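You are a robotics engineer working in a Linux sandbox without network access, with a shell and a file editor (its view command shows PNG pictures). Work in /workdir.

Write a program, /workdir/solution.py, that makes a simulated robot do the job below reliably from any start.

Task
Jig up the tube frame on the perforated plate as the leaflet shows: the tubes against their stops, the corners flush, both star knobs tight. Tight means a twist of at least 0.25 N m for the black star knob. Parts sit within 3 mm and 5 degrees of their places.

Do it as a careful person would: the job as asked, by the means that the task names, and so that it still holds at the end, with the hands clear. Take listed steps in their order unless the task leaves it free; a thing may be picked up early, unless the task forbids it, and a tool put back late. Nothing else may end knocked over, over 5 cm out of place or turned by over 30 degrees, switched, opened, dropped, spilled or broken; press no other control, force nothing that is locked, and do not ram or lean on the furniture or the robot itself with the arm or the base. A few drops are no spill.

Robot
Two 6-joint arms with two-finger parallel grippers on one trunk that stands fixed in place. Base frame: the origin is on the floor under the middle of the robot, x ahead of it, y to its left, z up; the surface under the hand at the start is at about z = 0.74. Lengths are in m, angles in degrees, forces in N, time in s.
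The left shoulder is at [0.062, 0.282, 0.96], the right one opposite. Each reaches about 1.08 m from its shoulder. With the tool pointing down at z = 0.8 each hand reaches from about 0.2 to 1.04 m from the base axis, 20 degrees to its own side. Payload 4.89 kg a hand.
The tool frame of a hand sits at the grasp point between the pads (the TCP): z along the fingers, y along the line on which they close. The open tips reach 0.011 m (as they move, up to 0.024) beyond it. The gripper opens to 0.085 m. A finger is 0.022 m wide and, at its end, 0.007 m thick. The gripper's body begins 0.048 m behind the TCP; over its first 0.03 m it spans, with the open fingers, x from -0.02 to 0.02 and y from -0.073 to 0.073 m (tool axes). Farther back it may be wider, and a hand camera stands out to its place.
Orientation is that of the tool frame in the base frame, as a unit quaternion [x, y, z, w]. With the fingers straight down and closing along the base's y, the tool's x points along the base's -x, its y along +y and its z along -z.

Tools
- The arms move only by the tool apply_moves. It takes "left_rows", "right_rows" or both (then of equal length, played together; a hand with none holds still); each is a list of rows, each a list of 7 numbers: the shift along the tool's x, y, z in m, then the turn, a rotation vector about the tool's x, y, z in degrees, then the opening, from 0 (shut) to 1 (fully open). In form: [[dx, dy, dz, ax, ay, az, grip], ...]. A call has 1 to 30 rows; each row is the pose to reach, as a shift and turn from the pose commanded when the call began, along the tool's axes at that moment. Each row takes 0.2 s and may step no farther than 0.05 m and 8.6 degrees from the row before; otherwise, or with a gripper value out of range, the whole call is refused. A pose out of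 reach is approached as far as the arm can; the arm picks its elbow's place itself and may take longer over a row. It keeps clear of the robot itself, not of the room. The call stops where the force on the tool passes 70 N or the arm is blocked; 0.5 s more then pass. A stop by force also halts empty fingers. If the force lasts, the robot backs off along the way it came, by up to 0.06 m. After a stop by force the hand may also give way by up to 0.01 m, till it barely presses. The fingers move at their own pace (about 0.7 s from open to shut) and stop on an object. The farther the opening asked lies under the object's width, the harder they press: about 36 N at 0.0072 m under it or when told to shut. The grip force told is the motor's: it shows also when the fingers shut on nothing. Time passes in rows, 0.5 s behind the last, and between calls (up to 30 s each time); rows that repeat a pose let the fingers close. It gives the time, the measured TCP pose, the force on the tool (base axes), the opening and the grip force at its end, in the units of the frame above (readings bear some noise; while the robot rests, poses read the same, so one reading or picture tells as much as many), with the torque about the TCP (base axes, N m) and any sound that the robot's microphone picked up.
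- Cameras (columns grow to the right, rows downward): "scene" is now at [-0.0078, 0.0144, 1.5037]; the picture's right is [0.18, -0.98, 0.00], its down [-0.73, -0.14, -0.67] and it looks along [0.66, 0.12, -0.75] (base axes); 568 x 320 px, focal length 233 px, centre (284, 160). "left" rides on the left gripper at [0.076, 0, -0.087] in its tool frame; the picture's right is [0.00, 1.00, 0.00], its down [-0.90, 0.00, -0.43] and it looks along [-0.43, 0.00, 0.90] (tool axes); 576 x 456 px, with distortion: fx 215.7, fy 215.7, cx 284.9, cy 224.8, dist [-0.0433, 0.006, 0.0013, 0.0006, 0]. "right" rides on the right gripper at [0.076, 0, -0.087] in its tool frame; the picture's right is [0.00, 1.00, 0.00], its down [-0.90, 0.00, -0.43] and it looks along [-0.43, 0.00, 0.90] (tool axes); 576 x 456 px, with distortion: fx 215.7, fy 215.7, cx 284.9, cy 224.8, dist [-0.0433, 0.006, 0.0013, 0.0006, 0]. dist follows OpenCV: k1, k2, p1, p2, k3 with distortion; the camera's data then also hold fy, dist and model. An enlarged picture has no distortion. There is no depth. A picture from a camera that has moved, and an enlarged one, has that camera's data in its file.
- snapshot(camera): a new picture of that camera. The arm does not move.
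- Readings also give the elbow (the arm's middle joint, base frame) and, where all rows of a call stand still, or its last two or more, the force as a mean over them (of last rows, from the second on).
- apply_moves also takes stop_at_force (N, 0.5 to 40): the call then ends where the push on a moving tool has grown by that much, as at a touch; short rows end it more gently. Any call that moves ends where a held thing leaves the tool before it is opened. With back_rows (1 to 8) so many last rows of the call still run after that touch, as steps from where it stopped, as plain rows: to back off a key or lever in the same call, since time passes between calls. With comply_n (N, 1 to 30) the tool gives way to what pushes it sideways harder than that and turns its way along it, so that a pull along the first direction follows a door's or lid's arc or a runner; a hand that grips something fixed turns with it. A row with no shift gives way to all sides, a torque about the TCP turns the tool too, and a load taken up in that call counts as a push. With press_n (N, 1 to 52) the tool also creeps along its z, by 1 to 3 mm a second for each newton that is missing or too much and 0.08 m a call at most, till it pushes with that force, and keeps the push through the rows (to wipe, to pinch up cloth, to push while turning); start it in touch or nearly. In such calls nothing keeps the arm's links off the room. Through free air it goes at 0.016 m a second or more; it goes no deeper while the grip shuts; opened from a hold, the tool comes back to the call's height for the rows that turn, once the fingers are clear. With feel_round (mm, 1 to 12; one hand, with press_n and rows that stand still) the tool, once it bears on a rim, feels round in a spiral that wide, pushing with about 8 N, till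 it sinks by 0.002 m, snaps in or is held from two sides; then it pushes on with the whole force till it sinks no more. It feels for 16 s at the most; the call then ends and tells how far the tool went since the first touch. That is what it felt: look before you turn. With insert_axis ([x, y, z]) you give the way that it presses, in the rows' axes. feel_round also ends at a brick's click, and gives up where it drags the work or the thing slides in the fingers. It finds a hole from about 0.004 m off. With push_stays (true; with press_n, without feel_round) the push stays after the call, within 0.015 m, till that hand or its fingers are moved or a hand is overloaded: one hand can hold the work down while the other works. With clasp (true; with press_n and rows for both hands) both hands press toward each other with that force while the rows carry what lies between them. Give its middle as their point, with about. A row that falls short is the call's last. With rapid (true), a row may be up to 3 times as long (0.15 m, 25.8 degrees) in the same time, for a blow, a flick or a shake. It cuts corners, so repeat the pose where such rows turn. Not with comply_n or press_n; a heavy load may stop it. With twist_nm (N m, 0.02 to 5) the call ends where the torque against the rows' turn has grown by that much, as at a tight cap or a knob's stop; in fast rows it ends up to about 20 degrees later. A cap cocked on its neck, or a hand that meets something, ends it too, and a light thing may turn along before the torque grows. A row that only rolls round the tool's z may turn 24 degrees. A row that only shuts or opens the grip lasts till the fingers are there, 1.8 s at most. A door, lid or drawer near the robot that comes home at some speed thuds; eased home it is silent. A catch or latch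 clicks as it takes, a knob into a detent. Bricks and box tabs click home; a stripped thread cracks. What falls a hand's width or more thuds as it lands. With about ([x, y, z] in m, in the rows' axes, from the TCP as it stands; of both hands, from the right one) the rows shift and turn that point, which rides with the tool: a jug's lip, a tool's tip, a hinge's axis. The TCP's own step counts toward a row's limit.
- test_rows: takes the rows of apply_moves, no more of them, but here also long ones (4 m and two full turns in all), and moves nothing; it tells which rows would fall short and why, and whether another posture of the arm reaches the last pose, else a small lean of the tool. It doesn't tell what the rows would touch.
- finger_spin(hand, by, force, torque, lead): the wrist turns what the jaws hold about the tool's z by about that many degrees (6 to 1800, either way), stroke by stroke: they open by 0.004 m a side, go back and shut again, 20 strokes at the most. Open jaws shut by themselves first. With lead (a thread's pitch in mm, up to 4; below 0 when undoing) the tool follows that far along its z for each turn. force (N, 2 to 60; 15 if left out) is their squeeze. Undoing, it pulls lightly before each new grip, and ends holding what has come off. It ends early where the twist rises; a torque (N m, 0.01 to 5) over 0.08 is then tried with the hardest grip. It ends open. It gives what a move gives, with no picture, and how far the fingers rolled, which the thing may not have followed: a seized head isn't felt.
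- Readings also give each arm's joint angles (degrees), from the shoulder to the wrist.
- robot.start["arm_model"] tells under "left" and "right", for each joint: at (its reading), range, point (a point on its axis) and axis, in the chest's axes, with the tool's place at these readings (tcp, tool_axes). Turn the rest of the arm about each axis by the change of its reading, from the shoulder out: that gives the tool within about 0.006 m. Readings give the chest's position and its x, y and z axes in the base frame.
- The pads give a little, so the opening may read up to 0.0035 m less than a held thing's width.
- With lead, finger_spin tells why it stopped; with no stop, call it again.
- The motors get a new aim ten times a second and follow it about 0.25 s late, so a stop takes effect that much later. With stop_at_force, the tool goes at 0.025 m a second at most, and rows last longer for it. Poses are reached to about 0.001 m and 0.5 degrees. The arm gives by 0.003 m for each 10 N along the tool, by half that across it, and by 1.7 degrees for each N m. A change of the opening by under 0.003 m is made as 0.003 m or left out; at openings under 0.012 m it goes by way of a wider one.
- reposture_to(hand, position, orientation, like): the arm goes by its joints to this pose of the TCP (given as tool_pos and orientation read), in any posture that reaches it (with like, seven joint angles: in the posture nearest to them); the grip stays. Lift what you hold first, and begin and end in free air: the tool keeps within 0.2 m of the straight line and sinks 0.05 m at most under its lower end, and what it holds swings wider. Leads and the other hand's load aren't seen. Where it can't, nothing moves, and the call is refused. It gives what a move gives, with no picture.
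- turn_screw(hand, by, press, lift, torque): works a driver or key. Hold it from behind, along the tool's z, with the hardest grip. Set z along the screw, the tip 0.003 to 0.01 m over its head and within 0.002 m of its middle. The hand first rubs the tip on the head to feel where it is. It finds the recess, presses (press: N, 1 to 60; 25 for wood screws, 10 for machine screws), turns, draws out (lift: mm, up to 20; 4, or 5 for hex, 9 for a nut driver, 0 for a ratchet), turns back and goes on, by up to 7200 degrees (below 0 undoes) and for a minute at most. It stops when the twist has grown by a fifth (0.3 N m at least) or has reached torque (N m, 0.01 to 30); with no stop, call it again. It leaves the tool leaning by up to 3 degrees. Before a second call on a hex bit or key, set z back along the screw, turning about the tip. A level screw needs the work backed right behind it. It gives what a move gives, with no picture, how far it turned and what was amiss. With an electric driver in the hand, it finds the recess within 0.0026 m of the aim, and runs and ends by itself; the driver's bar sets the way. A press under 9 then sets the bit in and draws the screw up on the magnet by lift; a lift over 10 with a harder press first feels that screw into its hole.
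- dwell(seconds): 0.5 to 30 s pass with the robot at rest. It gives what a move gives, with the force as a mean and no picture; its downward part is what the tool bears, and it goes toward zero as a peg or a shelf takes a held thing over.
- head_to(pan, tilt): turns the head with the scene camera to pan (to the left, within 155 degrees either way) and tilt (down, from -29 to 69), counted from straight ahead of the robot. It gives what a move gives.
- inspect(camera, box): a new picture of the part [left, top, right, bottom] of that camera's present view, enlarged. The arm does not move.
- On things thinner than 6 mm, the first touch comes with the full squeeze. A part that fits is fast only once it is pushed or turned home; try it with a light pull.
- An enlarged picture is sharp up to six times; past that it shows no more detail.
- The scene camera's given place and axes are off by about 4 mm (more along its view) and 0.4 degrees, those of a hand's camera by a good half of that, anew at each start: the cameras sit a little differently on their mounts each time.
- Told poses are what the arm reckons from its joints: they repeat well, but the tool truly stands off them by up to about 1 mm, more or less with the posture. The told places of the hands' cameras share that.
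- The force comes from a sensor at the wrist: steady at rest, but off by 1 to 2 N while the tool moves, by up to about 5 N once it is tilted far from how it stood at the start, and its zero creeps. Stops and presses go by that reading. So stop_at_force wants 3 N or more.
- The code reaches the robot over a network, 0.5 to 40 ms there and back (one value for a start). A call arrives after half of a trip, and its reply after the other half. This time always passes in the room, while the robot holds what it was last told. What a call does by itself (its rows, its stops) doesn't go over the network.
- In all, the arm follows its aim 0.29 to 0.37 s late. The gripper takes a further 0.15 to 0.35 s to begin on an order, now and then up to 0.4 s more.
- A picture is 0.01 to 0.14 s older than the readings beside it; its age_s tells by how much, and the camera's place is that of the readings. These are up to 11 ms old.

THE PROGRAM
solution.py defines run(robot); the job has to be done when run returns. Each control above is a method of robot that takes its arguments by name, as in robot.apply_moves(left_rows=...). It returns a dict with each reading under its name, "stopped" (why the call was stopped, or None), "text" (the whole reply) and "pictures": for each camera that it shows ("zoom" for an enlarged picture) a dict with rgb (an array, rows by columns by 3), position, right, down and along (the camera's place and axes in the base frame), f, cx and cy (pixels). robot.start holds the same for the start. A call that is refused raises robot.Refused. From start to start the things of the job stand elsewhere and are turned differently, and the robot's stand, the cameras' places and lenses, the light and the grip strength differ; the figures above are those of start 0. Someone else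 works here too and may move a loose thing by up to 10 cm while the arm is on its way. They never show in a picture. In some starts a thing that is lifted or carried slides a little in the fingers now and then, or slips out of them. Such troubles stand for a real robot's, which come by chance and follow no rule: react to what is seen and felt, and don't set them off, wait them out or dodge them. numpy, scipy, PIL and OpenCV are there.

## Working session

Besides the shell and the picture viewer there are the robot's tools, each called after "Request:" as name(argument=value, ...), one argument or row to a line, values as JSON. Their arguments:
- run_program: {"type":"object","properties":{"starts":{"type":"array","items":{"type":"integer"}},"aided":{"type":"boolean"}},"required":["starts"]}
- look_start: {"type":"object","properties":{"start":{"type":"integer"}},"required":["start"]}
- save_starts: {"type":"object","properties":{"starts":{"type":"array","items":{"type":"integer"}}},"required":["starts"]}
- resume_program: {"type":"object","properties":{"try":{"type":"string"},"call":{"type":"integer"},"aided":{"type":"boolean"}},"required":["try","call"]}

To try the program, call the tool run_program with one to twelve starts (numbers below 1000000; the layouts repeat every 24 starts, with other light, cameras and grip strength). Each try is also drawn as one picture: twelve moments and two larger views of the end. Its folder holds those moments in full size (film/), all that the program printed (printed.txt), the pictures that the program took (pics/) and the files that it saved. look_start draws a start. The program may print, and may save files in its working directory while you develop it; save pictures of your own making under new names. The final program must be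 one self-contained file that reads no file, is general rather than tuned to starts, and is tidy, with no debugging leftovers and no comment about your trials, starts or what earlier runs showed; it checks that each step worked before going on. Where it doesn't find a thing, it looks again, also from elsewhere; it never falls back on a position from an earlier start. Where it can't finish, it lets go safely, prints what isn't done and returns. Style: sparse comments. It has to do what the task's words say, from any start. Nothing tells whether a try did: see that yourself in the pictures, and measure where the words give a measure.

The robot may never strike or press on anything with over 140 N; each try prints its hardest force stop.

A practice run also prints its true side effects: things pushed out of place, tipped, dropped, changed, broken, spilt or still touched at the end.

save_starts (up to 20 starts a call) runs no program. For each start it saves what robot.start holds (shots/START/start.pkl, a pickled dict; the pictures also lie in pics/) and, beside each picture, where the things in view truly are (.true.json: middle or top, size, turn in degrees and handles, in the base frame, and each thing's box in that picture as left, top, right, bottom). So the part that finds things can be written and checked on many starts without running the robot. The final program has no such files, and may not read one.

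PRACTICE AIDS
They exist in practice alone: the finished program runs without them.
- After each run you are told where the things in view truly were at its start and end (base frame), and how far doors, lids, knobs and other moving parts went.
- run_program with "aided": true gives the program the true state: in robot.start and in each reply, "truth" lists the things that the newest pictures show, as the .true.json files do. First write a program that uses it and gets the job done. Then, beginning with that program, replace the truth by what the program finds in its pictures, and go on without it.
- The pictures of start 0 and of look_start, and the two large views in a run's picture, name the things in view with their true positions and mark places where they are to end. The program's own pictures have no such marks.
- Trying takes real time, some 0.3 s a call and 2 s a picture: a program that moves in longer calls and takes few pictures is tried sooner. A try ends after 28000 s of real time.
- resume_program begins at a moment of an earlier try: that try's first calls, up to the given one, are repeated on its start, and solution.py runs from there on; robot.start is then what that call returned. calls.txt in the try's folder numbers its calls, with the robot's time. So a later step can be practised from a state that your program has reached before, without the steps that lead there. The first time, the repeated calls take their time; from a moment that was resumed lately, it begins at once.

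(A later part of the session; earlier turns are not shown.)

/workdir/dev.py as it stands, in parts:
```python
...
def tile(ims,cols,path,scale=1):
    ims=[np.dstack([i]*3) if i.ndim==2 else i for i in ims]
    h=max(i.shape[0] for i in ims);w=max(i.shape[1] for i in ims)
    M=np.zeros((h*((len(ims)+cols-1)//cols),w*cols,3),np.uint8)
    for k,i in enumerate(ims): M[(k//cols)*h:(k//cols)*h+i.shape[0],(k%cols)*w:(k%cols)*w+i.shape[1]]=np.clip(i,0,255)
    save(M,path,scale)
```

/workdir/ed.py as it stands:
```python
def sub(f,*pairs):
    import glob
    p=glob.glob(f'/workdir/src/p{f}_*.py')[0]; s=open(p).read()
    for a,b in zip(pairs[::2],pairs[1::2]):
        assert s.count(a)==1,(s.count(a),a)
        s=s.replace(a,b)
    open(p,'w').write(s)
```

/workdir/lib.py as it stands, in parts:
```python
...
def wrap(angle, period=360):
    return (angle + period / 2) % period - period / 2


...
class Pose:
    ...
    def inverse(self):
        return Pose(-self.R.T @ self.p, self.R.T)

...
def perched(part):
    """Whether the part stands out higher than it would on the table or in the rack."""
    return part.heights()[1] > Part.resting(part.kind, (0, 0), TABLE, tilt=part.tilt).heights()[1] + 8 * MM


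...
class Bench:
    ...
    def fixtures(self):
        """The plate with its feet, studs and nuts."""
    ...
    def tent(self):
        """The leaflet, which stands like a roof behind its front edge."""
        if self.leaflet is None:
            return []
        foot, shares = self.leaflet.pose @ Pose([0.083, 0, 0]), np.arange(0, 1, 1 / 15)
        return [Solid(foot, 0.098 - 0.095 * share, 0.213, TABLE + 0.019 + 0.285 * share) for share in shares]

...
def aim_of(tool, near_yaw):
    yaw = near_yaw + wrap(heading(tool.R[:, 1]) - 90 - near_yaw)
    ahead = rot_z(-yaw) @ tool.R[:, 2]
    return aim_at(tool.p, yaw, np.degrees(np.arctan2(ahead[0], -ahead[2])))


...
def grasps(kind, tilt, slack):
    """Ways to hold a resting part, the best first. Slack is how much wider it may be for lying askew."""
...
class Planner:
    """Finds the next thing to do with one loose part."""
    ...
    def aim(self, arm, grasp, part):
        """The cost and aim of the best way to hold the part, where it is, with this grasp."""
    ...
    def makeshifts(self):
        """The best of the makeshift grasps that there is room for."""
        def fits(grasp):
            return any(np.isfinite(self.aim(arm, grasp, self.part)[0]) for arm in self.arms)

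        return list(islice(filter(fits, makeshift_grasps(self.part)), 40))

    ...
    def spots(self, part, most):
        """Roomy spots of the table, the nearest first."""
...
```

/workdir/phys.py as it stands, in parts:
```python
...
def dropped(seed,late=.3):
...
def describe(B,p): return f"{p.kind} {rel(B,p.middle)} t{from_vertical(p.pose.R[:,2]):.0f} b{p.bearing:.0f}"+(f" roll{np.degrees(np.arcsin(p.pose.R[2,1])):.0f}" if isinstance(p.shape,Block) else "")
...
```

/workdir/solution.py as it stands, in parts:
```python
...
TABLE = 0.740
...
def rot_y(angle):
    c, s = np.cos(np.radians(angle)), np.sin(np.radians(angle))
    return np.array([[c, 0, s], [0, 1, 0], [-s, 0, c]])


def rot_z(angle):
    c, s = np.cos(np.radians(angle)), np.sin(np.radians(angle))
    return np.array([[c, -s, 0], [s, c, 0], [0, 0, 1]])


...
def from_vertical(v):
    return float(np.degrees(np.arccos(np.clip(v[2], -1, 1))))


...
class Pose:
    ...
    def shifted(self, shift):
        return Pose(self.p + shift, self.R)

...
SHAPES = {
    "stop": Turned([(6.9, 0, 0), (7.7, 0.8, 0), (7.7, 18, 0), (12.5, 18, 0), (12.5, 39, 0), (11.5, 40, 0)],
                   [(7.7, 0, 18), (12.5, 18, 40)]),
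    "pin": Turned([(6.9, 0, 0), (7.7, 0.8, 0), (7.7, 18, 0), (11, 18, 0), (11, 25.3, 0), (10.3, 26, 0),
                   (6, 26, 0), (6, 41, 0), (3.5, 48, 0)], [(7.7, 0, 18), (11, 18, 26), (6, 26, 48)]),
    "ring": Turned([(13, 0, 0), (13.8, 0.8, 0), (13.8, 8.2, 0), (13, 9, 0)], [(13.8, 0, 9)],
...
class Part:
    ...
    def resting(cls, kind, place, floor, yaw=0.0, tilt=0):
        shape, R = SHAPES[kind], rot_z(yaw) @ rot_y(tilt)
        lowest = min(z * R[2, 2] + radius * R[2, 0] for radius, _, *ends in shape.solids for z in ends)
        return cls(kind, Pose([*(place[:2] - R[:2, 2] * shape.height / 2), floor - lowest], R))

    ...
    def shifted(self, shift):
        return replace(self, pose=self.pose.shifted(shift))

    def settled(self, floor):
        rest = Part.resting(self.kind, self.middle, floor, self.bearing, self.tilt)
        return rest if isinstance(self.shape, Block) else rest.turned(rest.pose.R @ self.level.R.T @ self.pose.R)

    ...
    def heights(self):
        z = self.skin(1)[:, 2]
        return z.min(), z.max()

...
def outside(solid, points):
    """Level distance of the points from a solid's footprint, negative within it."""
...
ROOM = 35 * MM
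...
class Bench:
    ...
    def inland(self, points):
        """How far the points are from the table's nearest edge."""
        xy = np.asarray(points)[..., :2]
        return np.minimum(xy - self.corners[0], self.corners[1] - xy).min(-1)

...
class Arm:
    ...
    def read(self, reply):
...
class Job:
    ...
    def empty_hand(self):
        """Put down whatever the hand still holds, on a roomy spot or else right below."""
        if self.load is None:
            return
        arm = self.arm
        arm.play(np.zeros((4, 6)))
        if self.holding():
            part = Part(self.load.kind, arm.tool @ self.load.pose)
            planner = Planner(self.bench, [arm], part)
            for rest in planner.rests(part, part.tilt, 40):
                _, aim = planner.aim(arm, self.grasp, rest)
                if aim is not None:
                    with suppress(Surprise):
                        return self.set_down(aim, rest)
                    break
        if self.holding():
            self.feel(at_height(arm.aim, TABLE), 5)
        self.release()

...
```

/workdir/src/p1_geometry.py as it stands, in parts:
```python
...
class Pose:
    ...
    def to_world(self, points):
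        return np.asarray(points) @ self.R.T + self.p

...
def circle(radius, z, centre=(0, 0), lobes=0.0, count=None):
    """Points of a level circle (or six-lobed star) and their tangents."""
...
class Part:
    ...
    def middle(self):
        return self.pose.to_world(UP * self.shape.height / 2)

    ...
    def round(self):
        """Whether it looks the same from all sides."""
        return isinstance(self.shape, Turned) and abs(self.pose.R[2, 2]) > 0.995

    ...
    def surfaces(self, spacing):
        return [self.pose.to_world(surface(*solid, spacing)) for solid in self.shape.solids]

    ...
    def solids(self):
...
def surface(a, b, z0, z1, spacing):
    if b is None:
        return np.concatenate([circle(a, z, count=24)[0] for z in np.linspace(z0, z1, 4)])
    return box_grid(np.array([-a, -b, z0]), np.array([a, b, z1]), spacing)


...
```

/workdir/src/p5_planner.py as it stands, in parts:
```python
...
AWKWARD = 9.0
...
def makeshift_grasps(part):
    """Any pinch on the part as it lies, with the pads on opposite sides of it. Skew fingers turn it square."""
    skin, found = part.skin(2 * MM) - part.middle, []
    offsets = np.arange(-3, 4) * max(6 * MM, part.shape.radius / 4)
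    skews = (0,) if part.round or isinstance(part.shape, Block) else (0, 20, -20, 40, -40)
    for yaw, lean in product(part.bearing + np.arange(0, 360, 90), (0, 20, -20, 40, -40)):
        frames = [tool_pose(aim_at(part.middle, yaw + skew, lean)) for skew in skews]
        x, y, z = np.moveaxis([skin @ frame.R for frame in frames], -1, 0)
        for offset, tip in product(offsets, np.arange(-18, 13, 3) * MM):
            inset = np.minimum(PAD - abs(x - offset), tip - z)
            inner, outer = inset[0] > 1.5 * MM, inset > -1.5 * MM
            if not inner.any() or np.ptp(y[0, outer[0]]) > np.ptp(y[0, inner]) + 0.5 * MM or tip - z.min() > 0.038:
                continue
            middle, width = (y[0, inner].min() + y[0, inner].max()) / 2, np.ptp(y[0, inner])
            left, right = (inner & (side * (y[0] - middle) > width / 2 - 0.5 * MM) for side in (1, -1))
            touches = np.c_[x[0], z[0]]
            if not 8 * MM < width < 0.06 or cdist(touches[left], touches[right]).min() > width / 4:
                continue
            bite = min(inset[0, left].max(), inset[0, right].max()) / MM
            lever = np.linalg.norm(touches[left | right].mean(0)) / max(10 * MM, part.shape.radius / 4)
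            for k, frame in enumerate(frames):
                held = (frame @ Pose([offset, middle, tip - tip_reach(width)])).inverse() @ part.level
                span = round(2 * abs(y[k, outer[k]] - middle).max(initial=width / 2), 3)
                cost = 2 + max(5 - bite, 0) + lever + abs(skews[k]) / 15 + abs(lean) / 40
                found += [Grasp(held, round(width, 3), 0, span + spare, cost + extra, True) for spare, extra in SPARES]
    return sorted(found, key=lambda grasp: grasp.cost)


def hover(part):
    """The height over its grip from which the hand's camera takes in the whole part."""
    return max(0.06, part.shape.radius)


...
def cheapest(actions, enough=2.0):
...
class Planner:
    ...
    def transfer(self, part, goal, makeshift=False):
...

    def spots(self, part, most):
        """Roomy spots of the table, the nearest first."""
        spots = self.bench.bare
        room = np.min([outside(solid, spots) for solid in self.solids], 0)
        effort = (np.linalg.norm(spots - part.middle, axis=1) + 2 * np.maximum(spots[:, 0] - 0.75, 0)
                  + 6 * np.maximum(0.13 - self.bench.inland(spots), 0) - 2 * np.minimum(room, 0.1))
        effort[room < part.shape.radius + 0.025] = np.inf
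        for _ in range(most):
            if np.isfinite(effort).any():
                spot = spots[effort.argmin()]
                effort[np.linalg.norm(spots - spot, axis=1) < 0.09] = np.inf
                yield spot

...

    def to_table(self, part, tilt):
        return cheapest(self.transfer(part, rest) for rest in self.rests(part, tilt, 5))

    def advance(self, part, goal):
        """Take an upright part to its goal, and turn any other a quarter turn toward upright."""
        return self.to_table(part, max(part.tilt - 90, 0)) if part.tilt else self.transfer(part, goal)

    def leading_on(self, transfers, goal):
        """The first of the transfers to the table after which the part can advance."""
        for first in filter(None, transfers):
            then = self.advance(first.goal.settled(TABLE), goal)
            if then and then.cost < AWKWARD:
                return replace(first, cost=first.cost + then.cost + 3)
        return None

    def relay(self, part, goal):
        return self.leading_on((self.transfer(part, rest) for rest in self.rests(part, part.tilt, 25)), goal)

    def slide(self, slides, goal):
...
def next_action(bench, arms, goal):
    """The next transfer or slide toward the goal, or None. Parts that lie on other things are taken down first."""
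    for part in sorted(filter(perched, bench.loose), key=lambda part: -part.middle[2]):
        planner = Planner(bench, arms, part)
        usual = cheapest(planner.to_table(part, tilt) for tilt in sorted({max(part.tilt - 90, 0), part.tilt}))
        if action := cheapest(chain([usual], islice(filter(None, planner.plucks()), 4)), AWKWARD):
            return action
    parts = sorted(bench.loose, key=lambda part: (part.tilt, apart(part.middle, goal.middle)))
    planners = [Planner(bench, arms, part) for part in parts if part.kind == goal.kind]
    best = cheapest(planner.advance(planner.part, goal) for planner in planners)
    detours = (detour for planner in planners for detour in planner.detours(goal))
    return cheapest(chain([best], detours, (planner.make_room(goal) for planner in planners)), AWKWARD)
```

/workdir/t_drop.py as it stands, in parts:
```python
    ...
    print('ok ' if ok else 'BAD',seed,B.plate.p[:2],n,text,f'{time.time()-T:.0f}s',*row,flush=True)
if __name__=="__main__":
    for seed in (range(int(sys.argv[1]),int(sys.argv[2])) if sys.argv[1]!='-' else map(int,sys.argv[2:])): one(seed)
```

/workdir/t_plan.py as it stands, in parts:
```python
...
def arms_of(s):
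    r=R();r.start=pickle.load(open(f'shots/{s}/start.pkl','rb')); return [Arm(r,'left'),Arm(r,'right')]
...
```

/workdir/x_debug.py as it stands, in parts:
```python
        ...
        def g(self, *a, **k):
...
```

```bash
cd /workdir && cat > plot.py <<'E'
from t_drop import *
def picture(B,mark=(),c=None,half=.35,size=700):
    im=np.full((size,size,3),255,np.uint8); c=B.plate.p[:2] if c is None else c
    px=lambda P:np.c_[size/2-(P[:,1]-c[1])/half*size/2,size/2-(P[:,0]-c[0])/half*size/2].round().astype(np.int32)
    for s in B.fixtures()+B.rack.solids()+B.tent()[::7]:
        cv2.polylines(im,[cv2.convexHull(px(s.foot.to_world(surface(s.a,s.b,0,.001,1))))],True,(0,0,255),1)
    for p in B.known:
        for P in p.surfaces(1): cv2.polylines(im,[cv2.convexHull(px(P))],True,(255,0,0) if p in mark else (0,130,0) if p in B.placed else (0,0,0),1)
    for q in px(B.bare): cv2.circle(im,tuple(map(int,q)),1,(200,200,200),-1)
    return im
if __name__=="__main__":
    ims=[]
    for seed in map(int,sys.argv[2:]):
        s,B,G,n,p,start,ok=dropped(seed); h=float(sys.argv[1])
        ims.append(picture(B,[p],p.middle[:2] if h<.3 else B.plate.p[:2]+[.1,0],h,400 if h<.3 else 700)); cv2.putText(ims[-1],f"{seed} {describe(B,p)}",(3,14),0,.45,(255,0,255),1)
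    tile(ims,3 if h<.3 else 2,'v/a.png')
E
python plot.py .68 525 428
cat > t_x.py <<'E'
from t_drop import *
s,B,G,n,p,start,ok=dropped(525); arms=arms_of(s); pl=Planner(B,arms,p)
print(list(pl.spots(p,5)), len(pl.makeshifts()))
print([round(min(pl.aim(a,g,p)[0] for a in arms),1) for g in grasps(p.kind,0,0.009)[:30]])
E
python t_x.py
```

```text
[array([1.155, 0.44 , 0.74 ]), array([ 1.175, -0.54 ,  0.74 ]), array([1.195, 0.22 , 0.74 ]), array([ 1.155, -0.64 ,  0.74 ]), array([1.195, 0.34 , 0.74 ])] 0
[np.float64(0.6), np.float64(0.6), np.float64(0.7), np.float64(0.6), np.float64(0.7), np.float64(2.0), np.float64(2.2), inf, inf, np.float64(0.6), np.float64(0.7), np.float64(0.6), np.float64(0.6), np.float64(0.6), np.float64(0.7), np.float64(0.6), np.float64(0.7), np.float64(0.6), np.float64(0.7), np.float64(0.6), np.float64(0.6), np.float64(0.7), inf, inf, np.float64(0.6), np.float64(0.7), np.float64(4.3), np.float64(2.7), np.float64(2.5), np.float64(4.5)]
```

View /workdir/v/a.png

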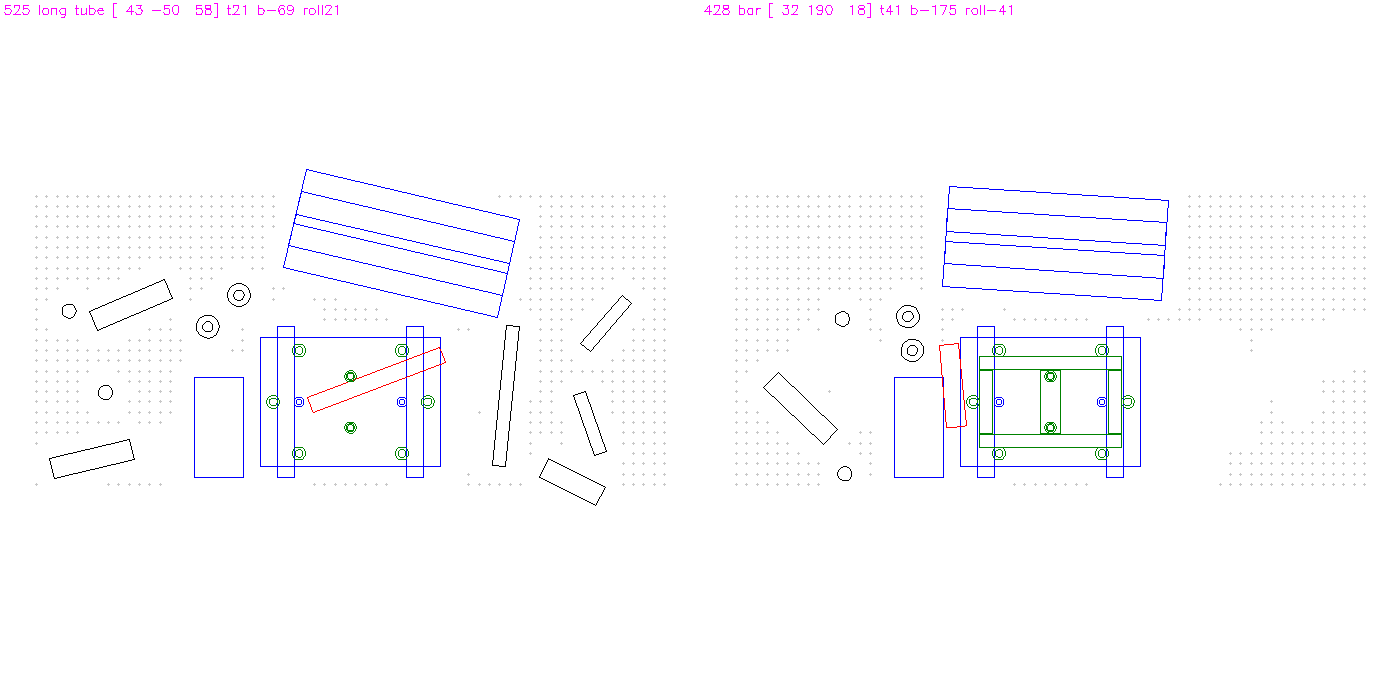

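```bash
cd /workdir && python - <<'E'
from ed import sub
import re
s=open('src/p5_planner.py').read()
a=s.index('    def spots(self, part, most):'); b=s.index('    def to_table(self, part, tilt):')
s=s[:a]+'''    def roomy(self, part):
        skin = part.skin(0.02)
        return min(self.bench.inland(skin).min(), *(outside(solid, skin).min() for solid in self.solids)) > 0.02

    def rests(self, part, attitudes, most):
        """The part put down in these attitudes on so many roomy spots of the table, the nearest spots first."""
        spots = self.bench.bare
        room = np.min([outside(solid, spots) for solid in self.solids], 0)
        effort = (np.linalg.norm(spots - part.middle, axis=1) + 2 * np.maximum(spots[:, 0] - 0.75, 0)
                  + 6 * np.maximum(0.13 - self.bench.inland(spots), 0) - 2 * np.minimum(room, 0.1))
        effort[room < ROOM] = np.inf
        while most and np.isfinite(effort).any():
            spot = spots[effort.argmin()]
            rests = [rest.shifted([*(spot - rest.middle)[:2], TABLE - rest.heights()[0]]) for rest in attitudes]
            rests = list(filter(self.roomy, rests))
            effort[np.linalg.norm(spots - spot, axis=1) < (0.09 if rests else 0.025)] = np.inf
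            most -= bool(rests)
            yield from rests

    def plucks(self):
        """Ways to take the part into the open by a makeshift grasp, turned toward an attitude in which it rests."""
        part = self.part
        askew = np.clip(from_vertical(part.settled(TABLE).axis) - from_vertical(part.axis), -45, 45)
        turned = [part.turned(rot_z(yaw) @ rot_y(pitch) @ rot_z(-part.bearing) @ part.pose.R)
                  for pitch, yaw in product((askew, 0), range(0, 360, 45))]
        return (self.transfer(part, rest, makeshift=True) for rest in self.rests(part, turned, 12))

'''+s[b:]
open('src/p5_planner.py','w').write(s)
sub(5,
'''self.rests(part, tilt, 5))''','''self.rests(part, attitudes(part.kind, tilt), 5))''',
'''        return self.leading_on((self.transfer(part, rest) for rest in self.rests(part, part.tilt, 25)), goal)
''','''        rests = self.rests(part, attitudes(part.kind, part.tilt), 25)
        return self.leading_on((self.transfer(part, rest) for rest in rests), goal)
''',
'''def hover(part):''','''def attitudes(kind, tilt):
    yaws = range(0, 360, 45) if tilt % 180 else (0, 90) if isinstance(SHAPES[kind], Block) else (0,)
    return [Part.resting(kind, (0, 0), TABLE, yaw, tilt) for yaw in yaws]


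def hover(part):''',
'''product(part.bearing + np.arange(0, 360, 90), (0, 20, -20, 40, -40)):''','''product(part.bearing + np.arange(0, 90 if part.round else 360, 90), (0, 20, -20, 40, -40)):''',
'''        usual = cheapest(planner.to_table(part, tilt) for tilt in sorted({max(part.tilt - 90, 0), part.tilt}))
        if action := cheapest(chain([usual], islice(filter(None, planner.plucks()), 4)), AWKWARD):
            return action
''','''        usual = [planner.to_table(part, tilt) for tilt in sorted({max(part.tilt - 90, 0), part.tilt})]
        onward = (planner.advance(part, goal) for _ in range(part.kind == goal.kind))
        if action := cheapest(chain([cheapest(usual)], onward, islice(filter(None, planner.plucks()), 4)), AWKWARD):
            return action
''')
sub(6,'''planner.rests(part, part.tilt, 40)''','''planner.rests(part, attitudes(part.kind, part.tilt), 40)''')
E
sh build.sh; awk 'length>120' solution.py
export OMP_NUM_THREADS=1 OPENBLAS_NUM_THREADS=1
(timeout 570 python t_drop.py 1000 2000 > v/d0.txt 2>&1 &); python t_drop.py - 525 534;  timeout 540 python t_drop.py 2000 3000 > v/d1.txt 2>&1; sleep 5; cat v/d0.txt v/d1.txt | cut -d' ' -f1 | sort | uniq -c; grep -hE 'BAD|PLUCK|Error' v/d[01].txt | cut -c1-200
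```

```text
ok  525 [ 0.795 -0.05 ] 8 long tube [ 43 -50  58] t21 b-69 roll21 1s long tube VIA c1.0 0s;
ok  534 [ 0.845 -0.1  ] 16 ring [ 19 309  14] t90 b-98 10s PLUCK ring VIA c5.9 7s; PLUCK ring VIA c3.2 1s; ring VIA c8.1 2s; ring c5.1 0s;
      3 BAD
      7 OFF
     76 easy
    181 ok
ok  1029 [0.795 0.   ] 18 knob [248 276  16] t45 b-81 3s PLUCK knob50 VIA c8.6 2s; knob50 VIA c0.0 0s;
BAD 1052 [ 0.695 -0.1  ] 0 stop [-40 153  12] t90 b0 263s stop90 VIA c7.4 81s; stop90 VIA c0.0 3s; NONE(178s)
ok  1058 [0.695 0.05 ] 18 knob [ 26 -33  66] t141 b90 3s PLUCK knob180 VIA c3.8 3s; knob180 VIA c1.0 0s; knob90 VIA c0.0 0s;
BAD 1066 [ 0.645 -0.1  ] 0 stop [-73 153  12] t90 b0 135s stop90 VIA c1.1 4s; stop90 VIA c6.8 4s; NONE(127s)
ok  2033 [ 0.795 -0.05 ] 17 knob [245 231  16] t45 b-87 6s PLUCK knob50 VIA c10.0 4s; knob50 VIA c0.0 0s;
ok  2046 [0.845 0.1  ] 18 knob [139 192  16] t45 b-94 20s PLUCK knob50 VIA c10.4 19s; knob50 VIA c0.0 0s;
ok  2070 [0.795 0.1  ] 18 knob [146 159  16] t45 b34 5s PLUCK knob50 VIA c8.9 5s; knob50 VIA c0.0 0s;
ok  2071 [0.795 0.1  ] 6 pin [142 -35  11] t90 b-141 41s PLUCK pin90 VIA c13.8 40s; pin90 VIA c0.5 0s;
ok  2099 [ 0.595 -0.05 ] 7 pin [ 59 256  11] t90 b-98 6s PLUCK pin90 VIA c6.2 6s; pin90 VIA c0.1 0s;
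BAD 2125 [ 0.795 -0.05 ] 15 ring [313 275   4] t0 b75 21s NONE(20s)
ok  2143 [ 0.845 -0.1  ] 17 knob [ 52 156  58] t45 b114 11s PLUCK knob50 VIA c6.2 3s; knob50 VIA c0.0 1s; knob c7.8 3s;
ok  2156 [0.595 0.1  ] 6 pin [ 59 -42  53] t90 b-74 58s pin90 VIA c0.4 5s; PLUCK pin90 VIA c12.9 50s; pin90 VIA c5.7 2s;
ok  2164 [ 0.795 -0.1  ] 17 knob [273 211  22] t90 b52 13s PLUCK knob90 VIA c9.4 11s; knob90 VIA c0.1 0s;
```

```bash
cd /workdir && export OMP_NUM_THREADS=1 OPENBLAS_NUM_THREADS=1; (python -m cProfile -o v/p1.prof t_drop.py - 2071 &); python -m cProfile -o v/p0.prof t_drop.py - 1066; for f in p0 p1; do python -c "
import pstats; pstats.Stats('v/$f.prof').sort_stats('cumtime').print_stats('lib.py',16)" | grep lib.py | cut -c1-120; echo; done
```

```text
ok  2071 [0.795 0.1  ] 6 pin [142 -35  11] t90 b-141 47s PLUCK pin90 VIA c13.8 46s; pin90 VIA c0.5 0s;
BAD 1066 [ 0.645 -0.1  ] 0 stop [-73 153  12] t90 b0 146s stop90 VIA c1.1 5s; stop90 VIA c6.8 4s; NONE(137s)
   List reduced from 2834 to 2320 due to restriction <'lib.py'>
        8    0.000    0.000  146.291   18.286 /workdir/lib.py:1465(next_action)
    28/16    0.000    0.000  146.079    9.130 /workdir/lib.py:1253(cheapest)
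      714    0.114    0.000  144.343    0.202 /workdir/lib.py:1308(transfer)
    28263    0.887    0.000  142.045    0.005 /workdir/lib.py:1277(aim)
       10    0.000    0.000  131.181   13.118 /workdir/lib.py:1443(detours)
        4    0.000    0.000  131.163   32.791 /workdir/lib.py:1357(leading_on)
      330    0.001    0.000  129.750    0.393 /workdir/lib.py:1348(<genexpr>)
        2    0.023    0.011  128.386   64.193 /workdir/lib.py:1296(makeshifts)
    12160    0.016    0.000  127.713    0.011 /workdir/lib.py:1298(fits)
    36480    0.295    0.000  127.654    0.003 /workdir/lib.py:1299(<genexpr>)
    29035   46.759    0.002  127.140    0.004 /workdir/lib.py:327(clearance)
    27639    0.186    0.000  127.115    0.005 /workdir/lib.py:1271(risk)
        2    0.000    0.000   67.008   33.504 /workdir/lib.py:1477(<genexpr>)
        1    0.000    0.000   67.008   67.008 /workdir/lib.py:1449(make_room)
        5    0.000    0.000   66.981   13.396 /workdir/lib.py:1476(<genexpr>)
   389080   23.961    0.000   47.819    0.000 /workdir/lib.py:317(outside)

   List reduced from 2838 to 2323 due to restriction <'lib.py'>
        4    0.000    0.000   47.215   11.804 /workdir/lib.py:1465(next_action)
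     18/8    0.000    0.000   47.167    5.896 /workdir/lib.py:1253(cheapest)
      371    0.113    0.000   46.008    0.124 /workdir/lib.py:1308(transfer)
    23480    0.430    0.000   43.671    0.002 /workdir/lib.py:1277(aim)
       10    0.000    0.000   43.559    4.356 /workdir/lib.py:1443(detours)
        4    0.000    0.000   43.532   10.883 /workdir/lib.py:1357(leading_on)
       11    0.000    0.000   40.570    3.688 /workdir/lib.py:1348(<genexpr>)
        2    0.012    0.006   40.119   20.059 /workdir/lib.py:1296(makeshifts)
    11000    0.011    0.000   39.427    0.004 /workdir/lib.py:1298(fits)
    32980    0.128    0.000   39.393    0.001 /workdir/lib.py:1299(<genexpr>)
     9176   15.538    0.002   37.294    0.004 /workdir/lib.py:327(clearance)
     8432    0.060    0.000   36.575    0.004 /workdir/lib.py:1271(risk)
        5    0.000    0.000   22.774    4.555 /workdir/lib.py:1476(<genexpr>)
        2    0.000    0.000   21.998   10.999 /workdir/lib.py:1477(<genexpr>)
        1    0.000    0.000   21.998   21.998 /workdir/lib.py:1449(make_room)
   235909    8.110    0.000   16.722    0.000 /workdir/lib.py:317(outside)
```

```bash
cd /workdir && cat > x_pluck.py <<'E'


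# ======== development: force makeshift grasps of a random class on parts that lie
_run3 = run
def run(robot):
    rng = np.random.default_rng(int(robot.start["pictures"]["left"]["rgb"].mean() * 1000) + SEED)
    G = globals(); na, mg = G["next_action"], G["makeshift_grasps"]; S = dict(cls=None, last=False)
    if rng.random() < FORCED:
        print("forcing plucks")
        def _mg(part):
            if S["cls"] is None: return mg(part)
            def cls(g):
                a = aim_of(part.level @ g.held.inverse(), 0)
                return round(wrap(a[3] - part.bearing, 180) / 10), round(abs(a[4]) / 10)
            return [g for g in mg(part) if cls(g) == S["cls"] and g.cost > S["least"]]
        def _na(bench, arms, goal):
            odd = [p for p in bench.loose if (p.tilt or perched(p)) and p.kind == goal.kind]
            if odd and not S["last"]:
                for _ in range(5):
                    S["cls"] = (int(rng.choice([0, 0, 2, -2, 4, -4, 9, -9, 7, -7, 5, -5])), int(rng.choice([0, 0, 2, 4]))); S["least"] = rng.choice([0, 5, 6])
                    pl = Planner(bench, arms, odd[0])
                    if a := next(filter(None, pl.plucks()), None):
                        S["last"] = True
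                        print(f"FORCED {odd[0].kind} t{from_vertical(odd[0].pose.R[:, 2]):.0f} class {S['cls']} w{a.grasp.width} o{a.grasp.opening:.3f} c{a.grasp.cost:.1f}/{a.cost:.1f}"); return a
            S["cls"] = None
            a = na(bench, arms, goal)
            if isinstance(a, Transfer) and a.goal is goal: S["last"] = False
            return a
        G["next_action"], G["makeshift_grasps"] = _na, _mg
    na2 = G["next_action"]
    def _say(bench, arms, goal):
        a = na2(bench, arms, goal)
        if a and (isinstance(a, Slide) or a.grasp.makeshift):
            print("PLAN", "pluck" if isinstance(a, Transfer) else "draw" if a.opening else "drag", a.part.kind, ((a.part.middle - [*bench.plate.p[:2], TABLE]) * 1e3).round().astype(int), f"c{a.cost:.1f}")
        return a
    G["next_action"] = _say
    _run3(robot)
E
cat > inj.sh <<'E'
#!/bin/sh
# inj.sh "SEED=0;MOST=9;LATE=.3;UNTIL=99;CHANCE={};FORCED=0"
cd /workdir; cat src/p[0-9]_*.py > lib.py; (cat lib.py x_debug.py x_inject.py x_pluck.py; echo "$1") > solution.py
E
sh inj.sh "SEED=11;MOST=4;LATE=.25;UNTIL=99;CHANCE={'stop':.3,'pin':.5,'knob':.5,'ring':.3,'bar':.15,'long tube':.15,'short tube':.1,'cross plate':.1};FORCED=.5"; python -c "import solution"
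```

```text
(no output)
```

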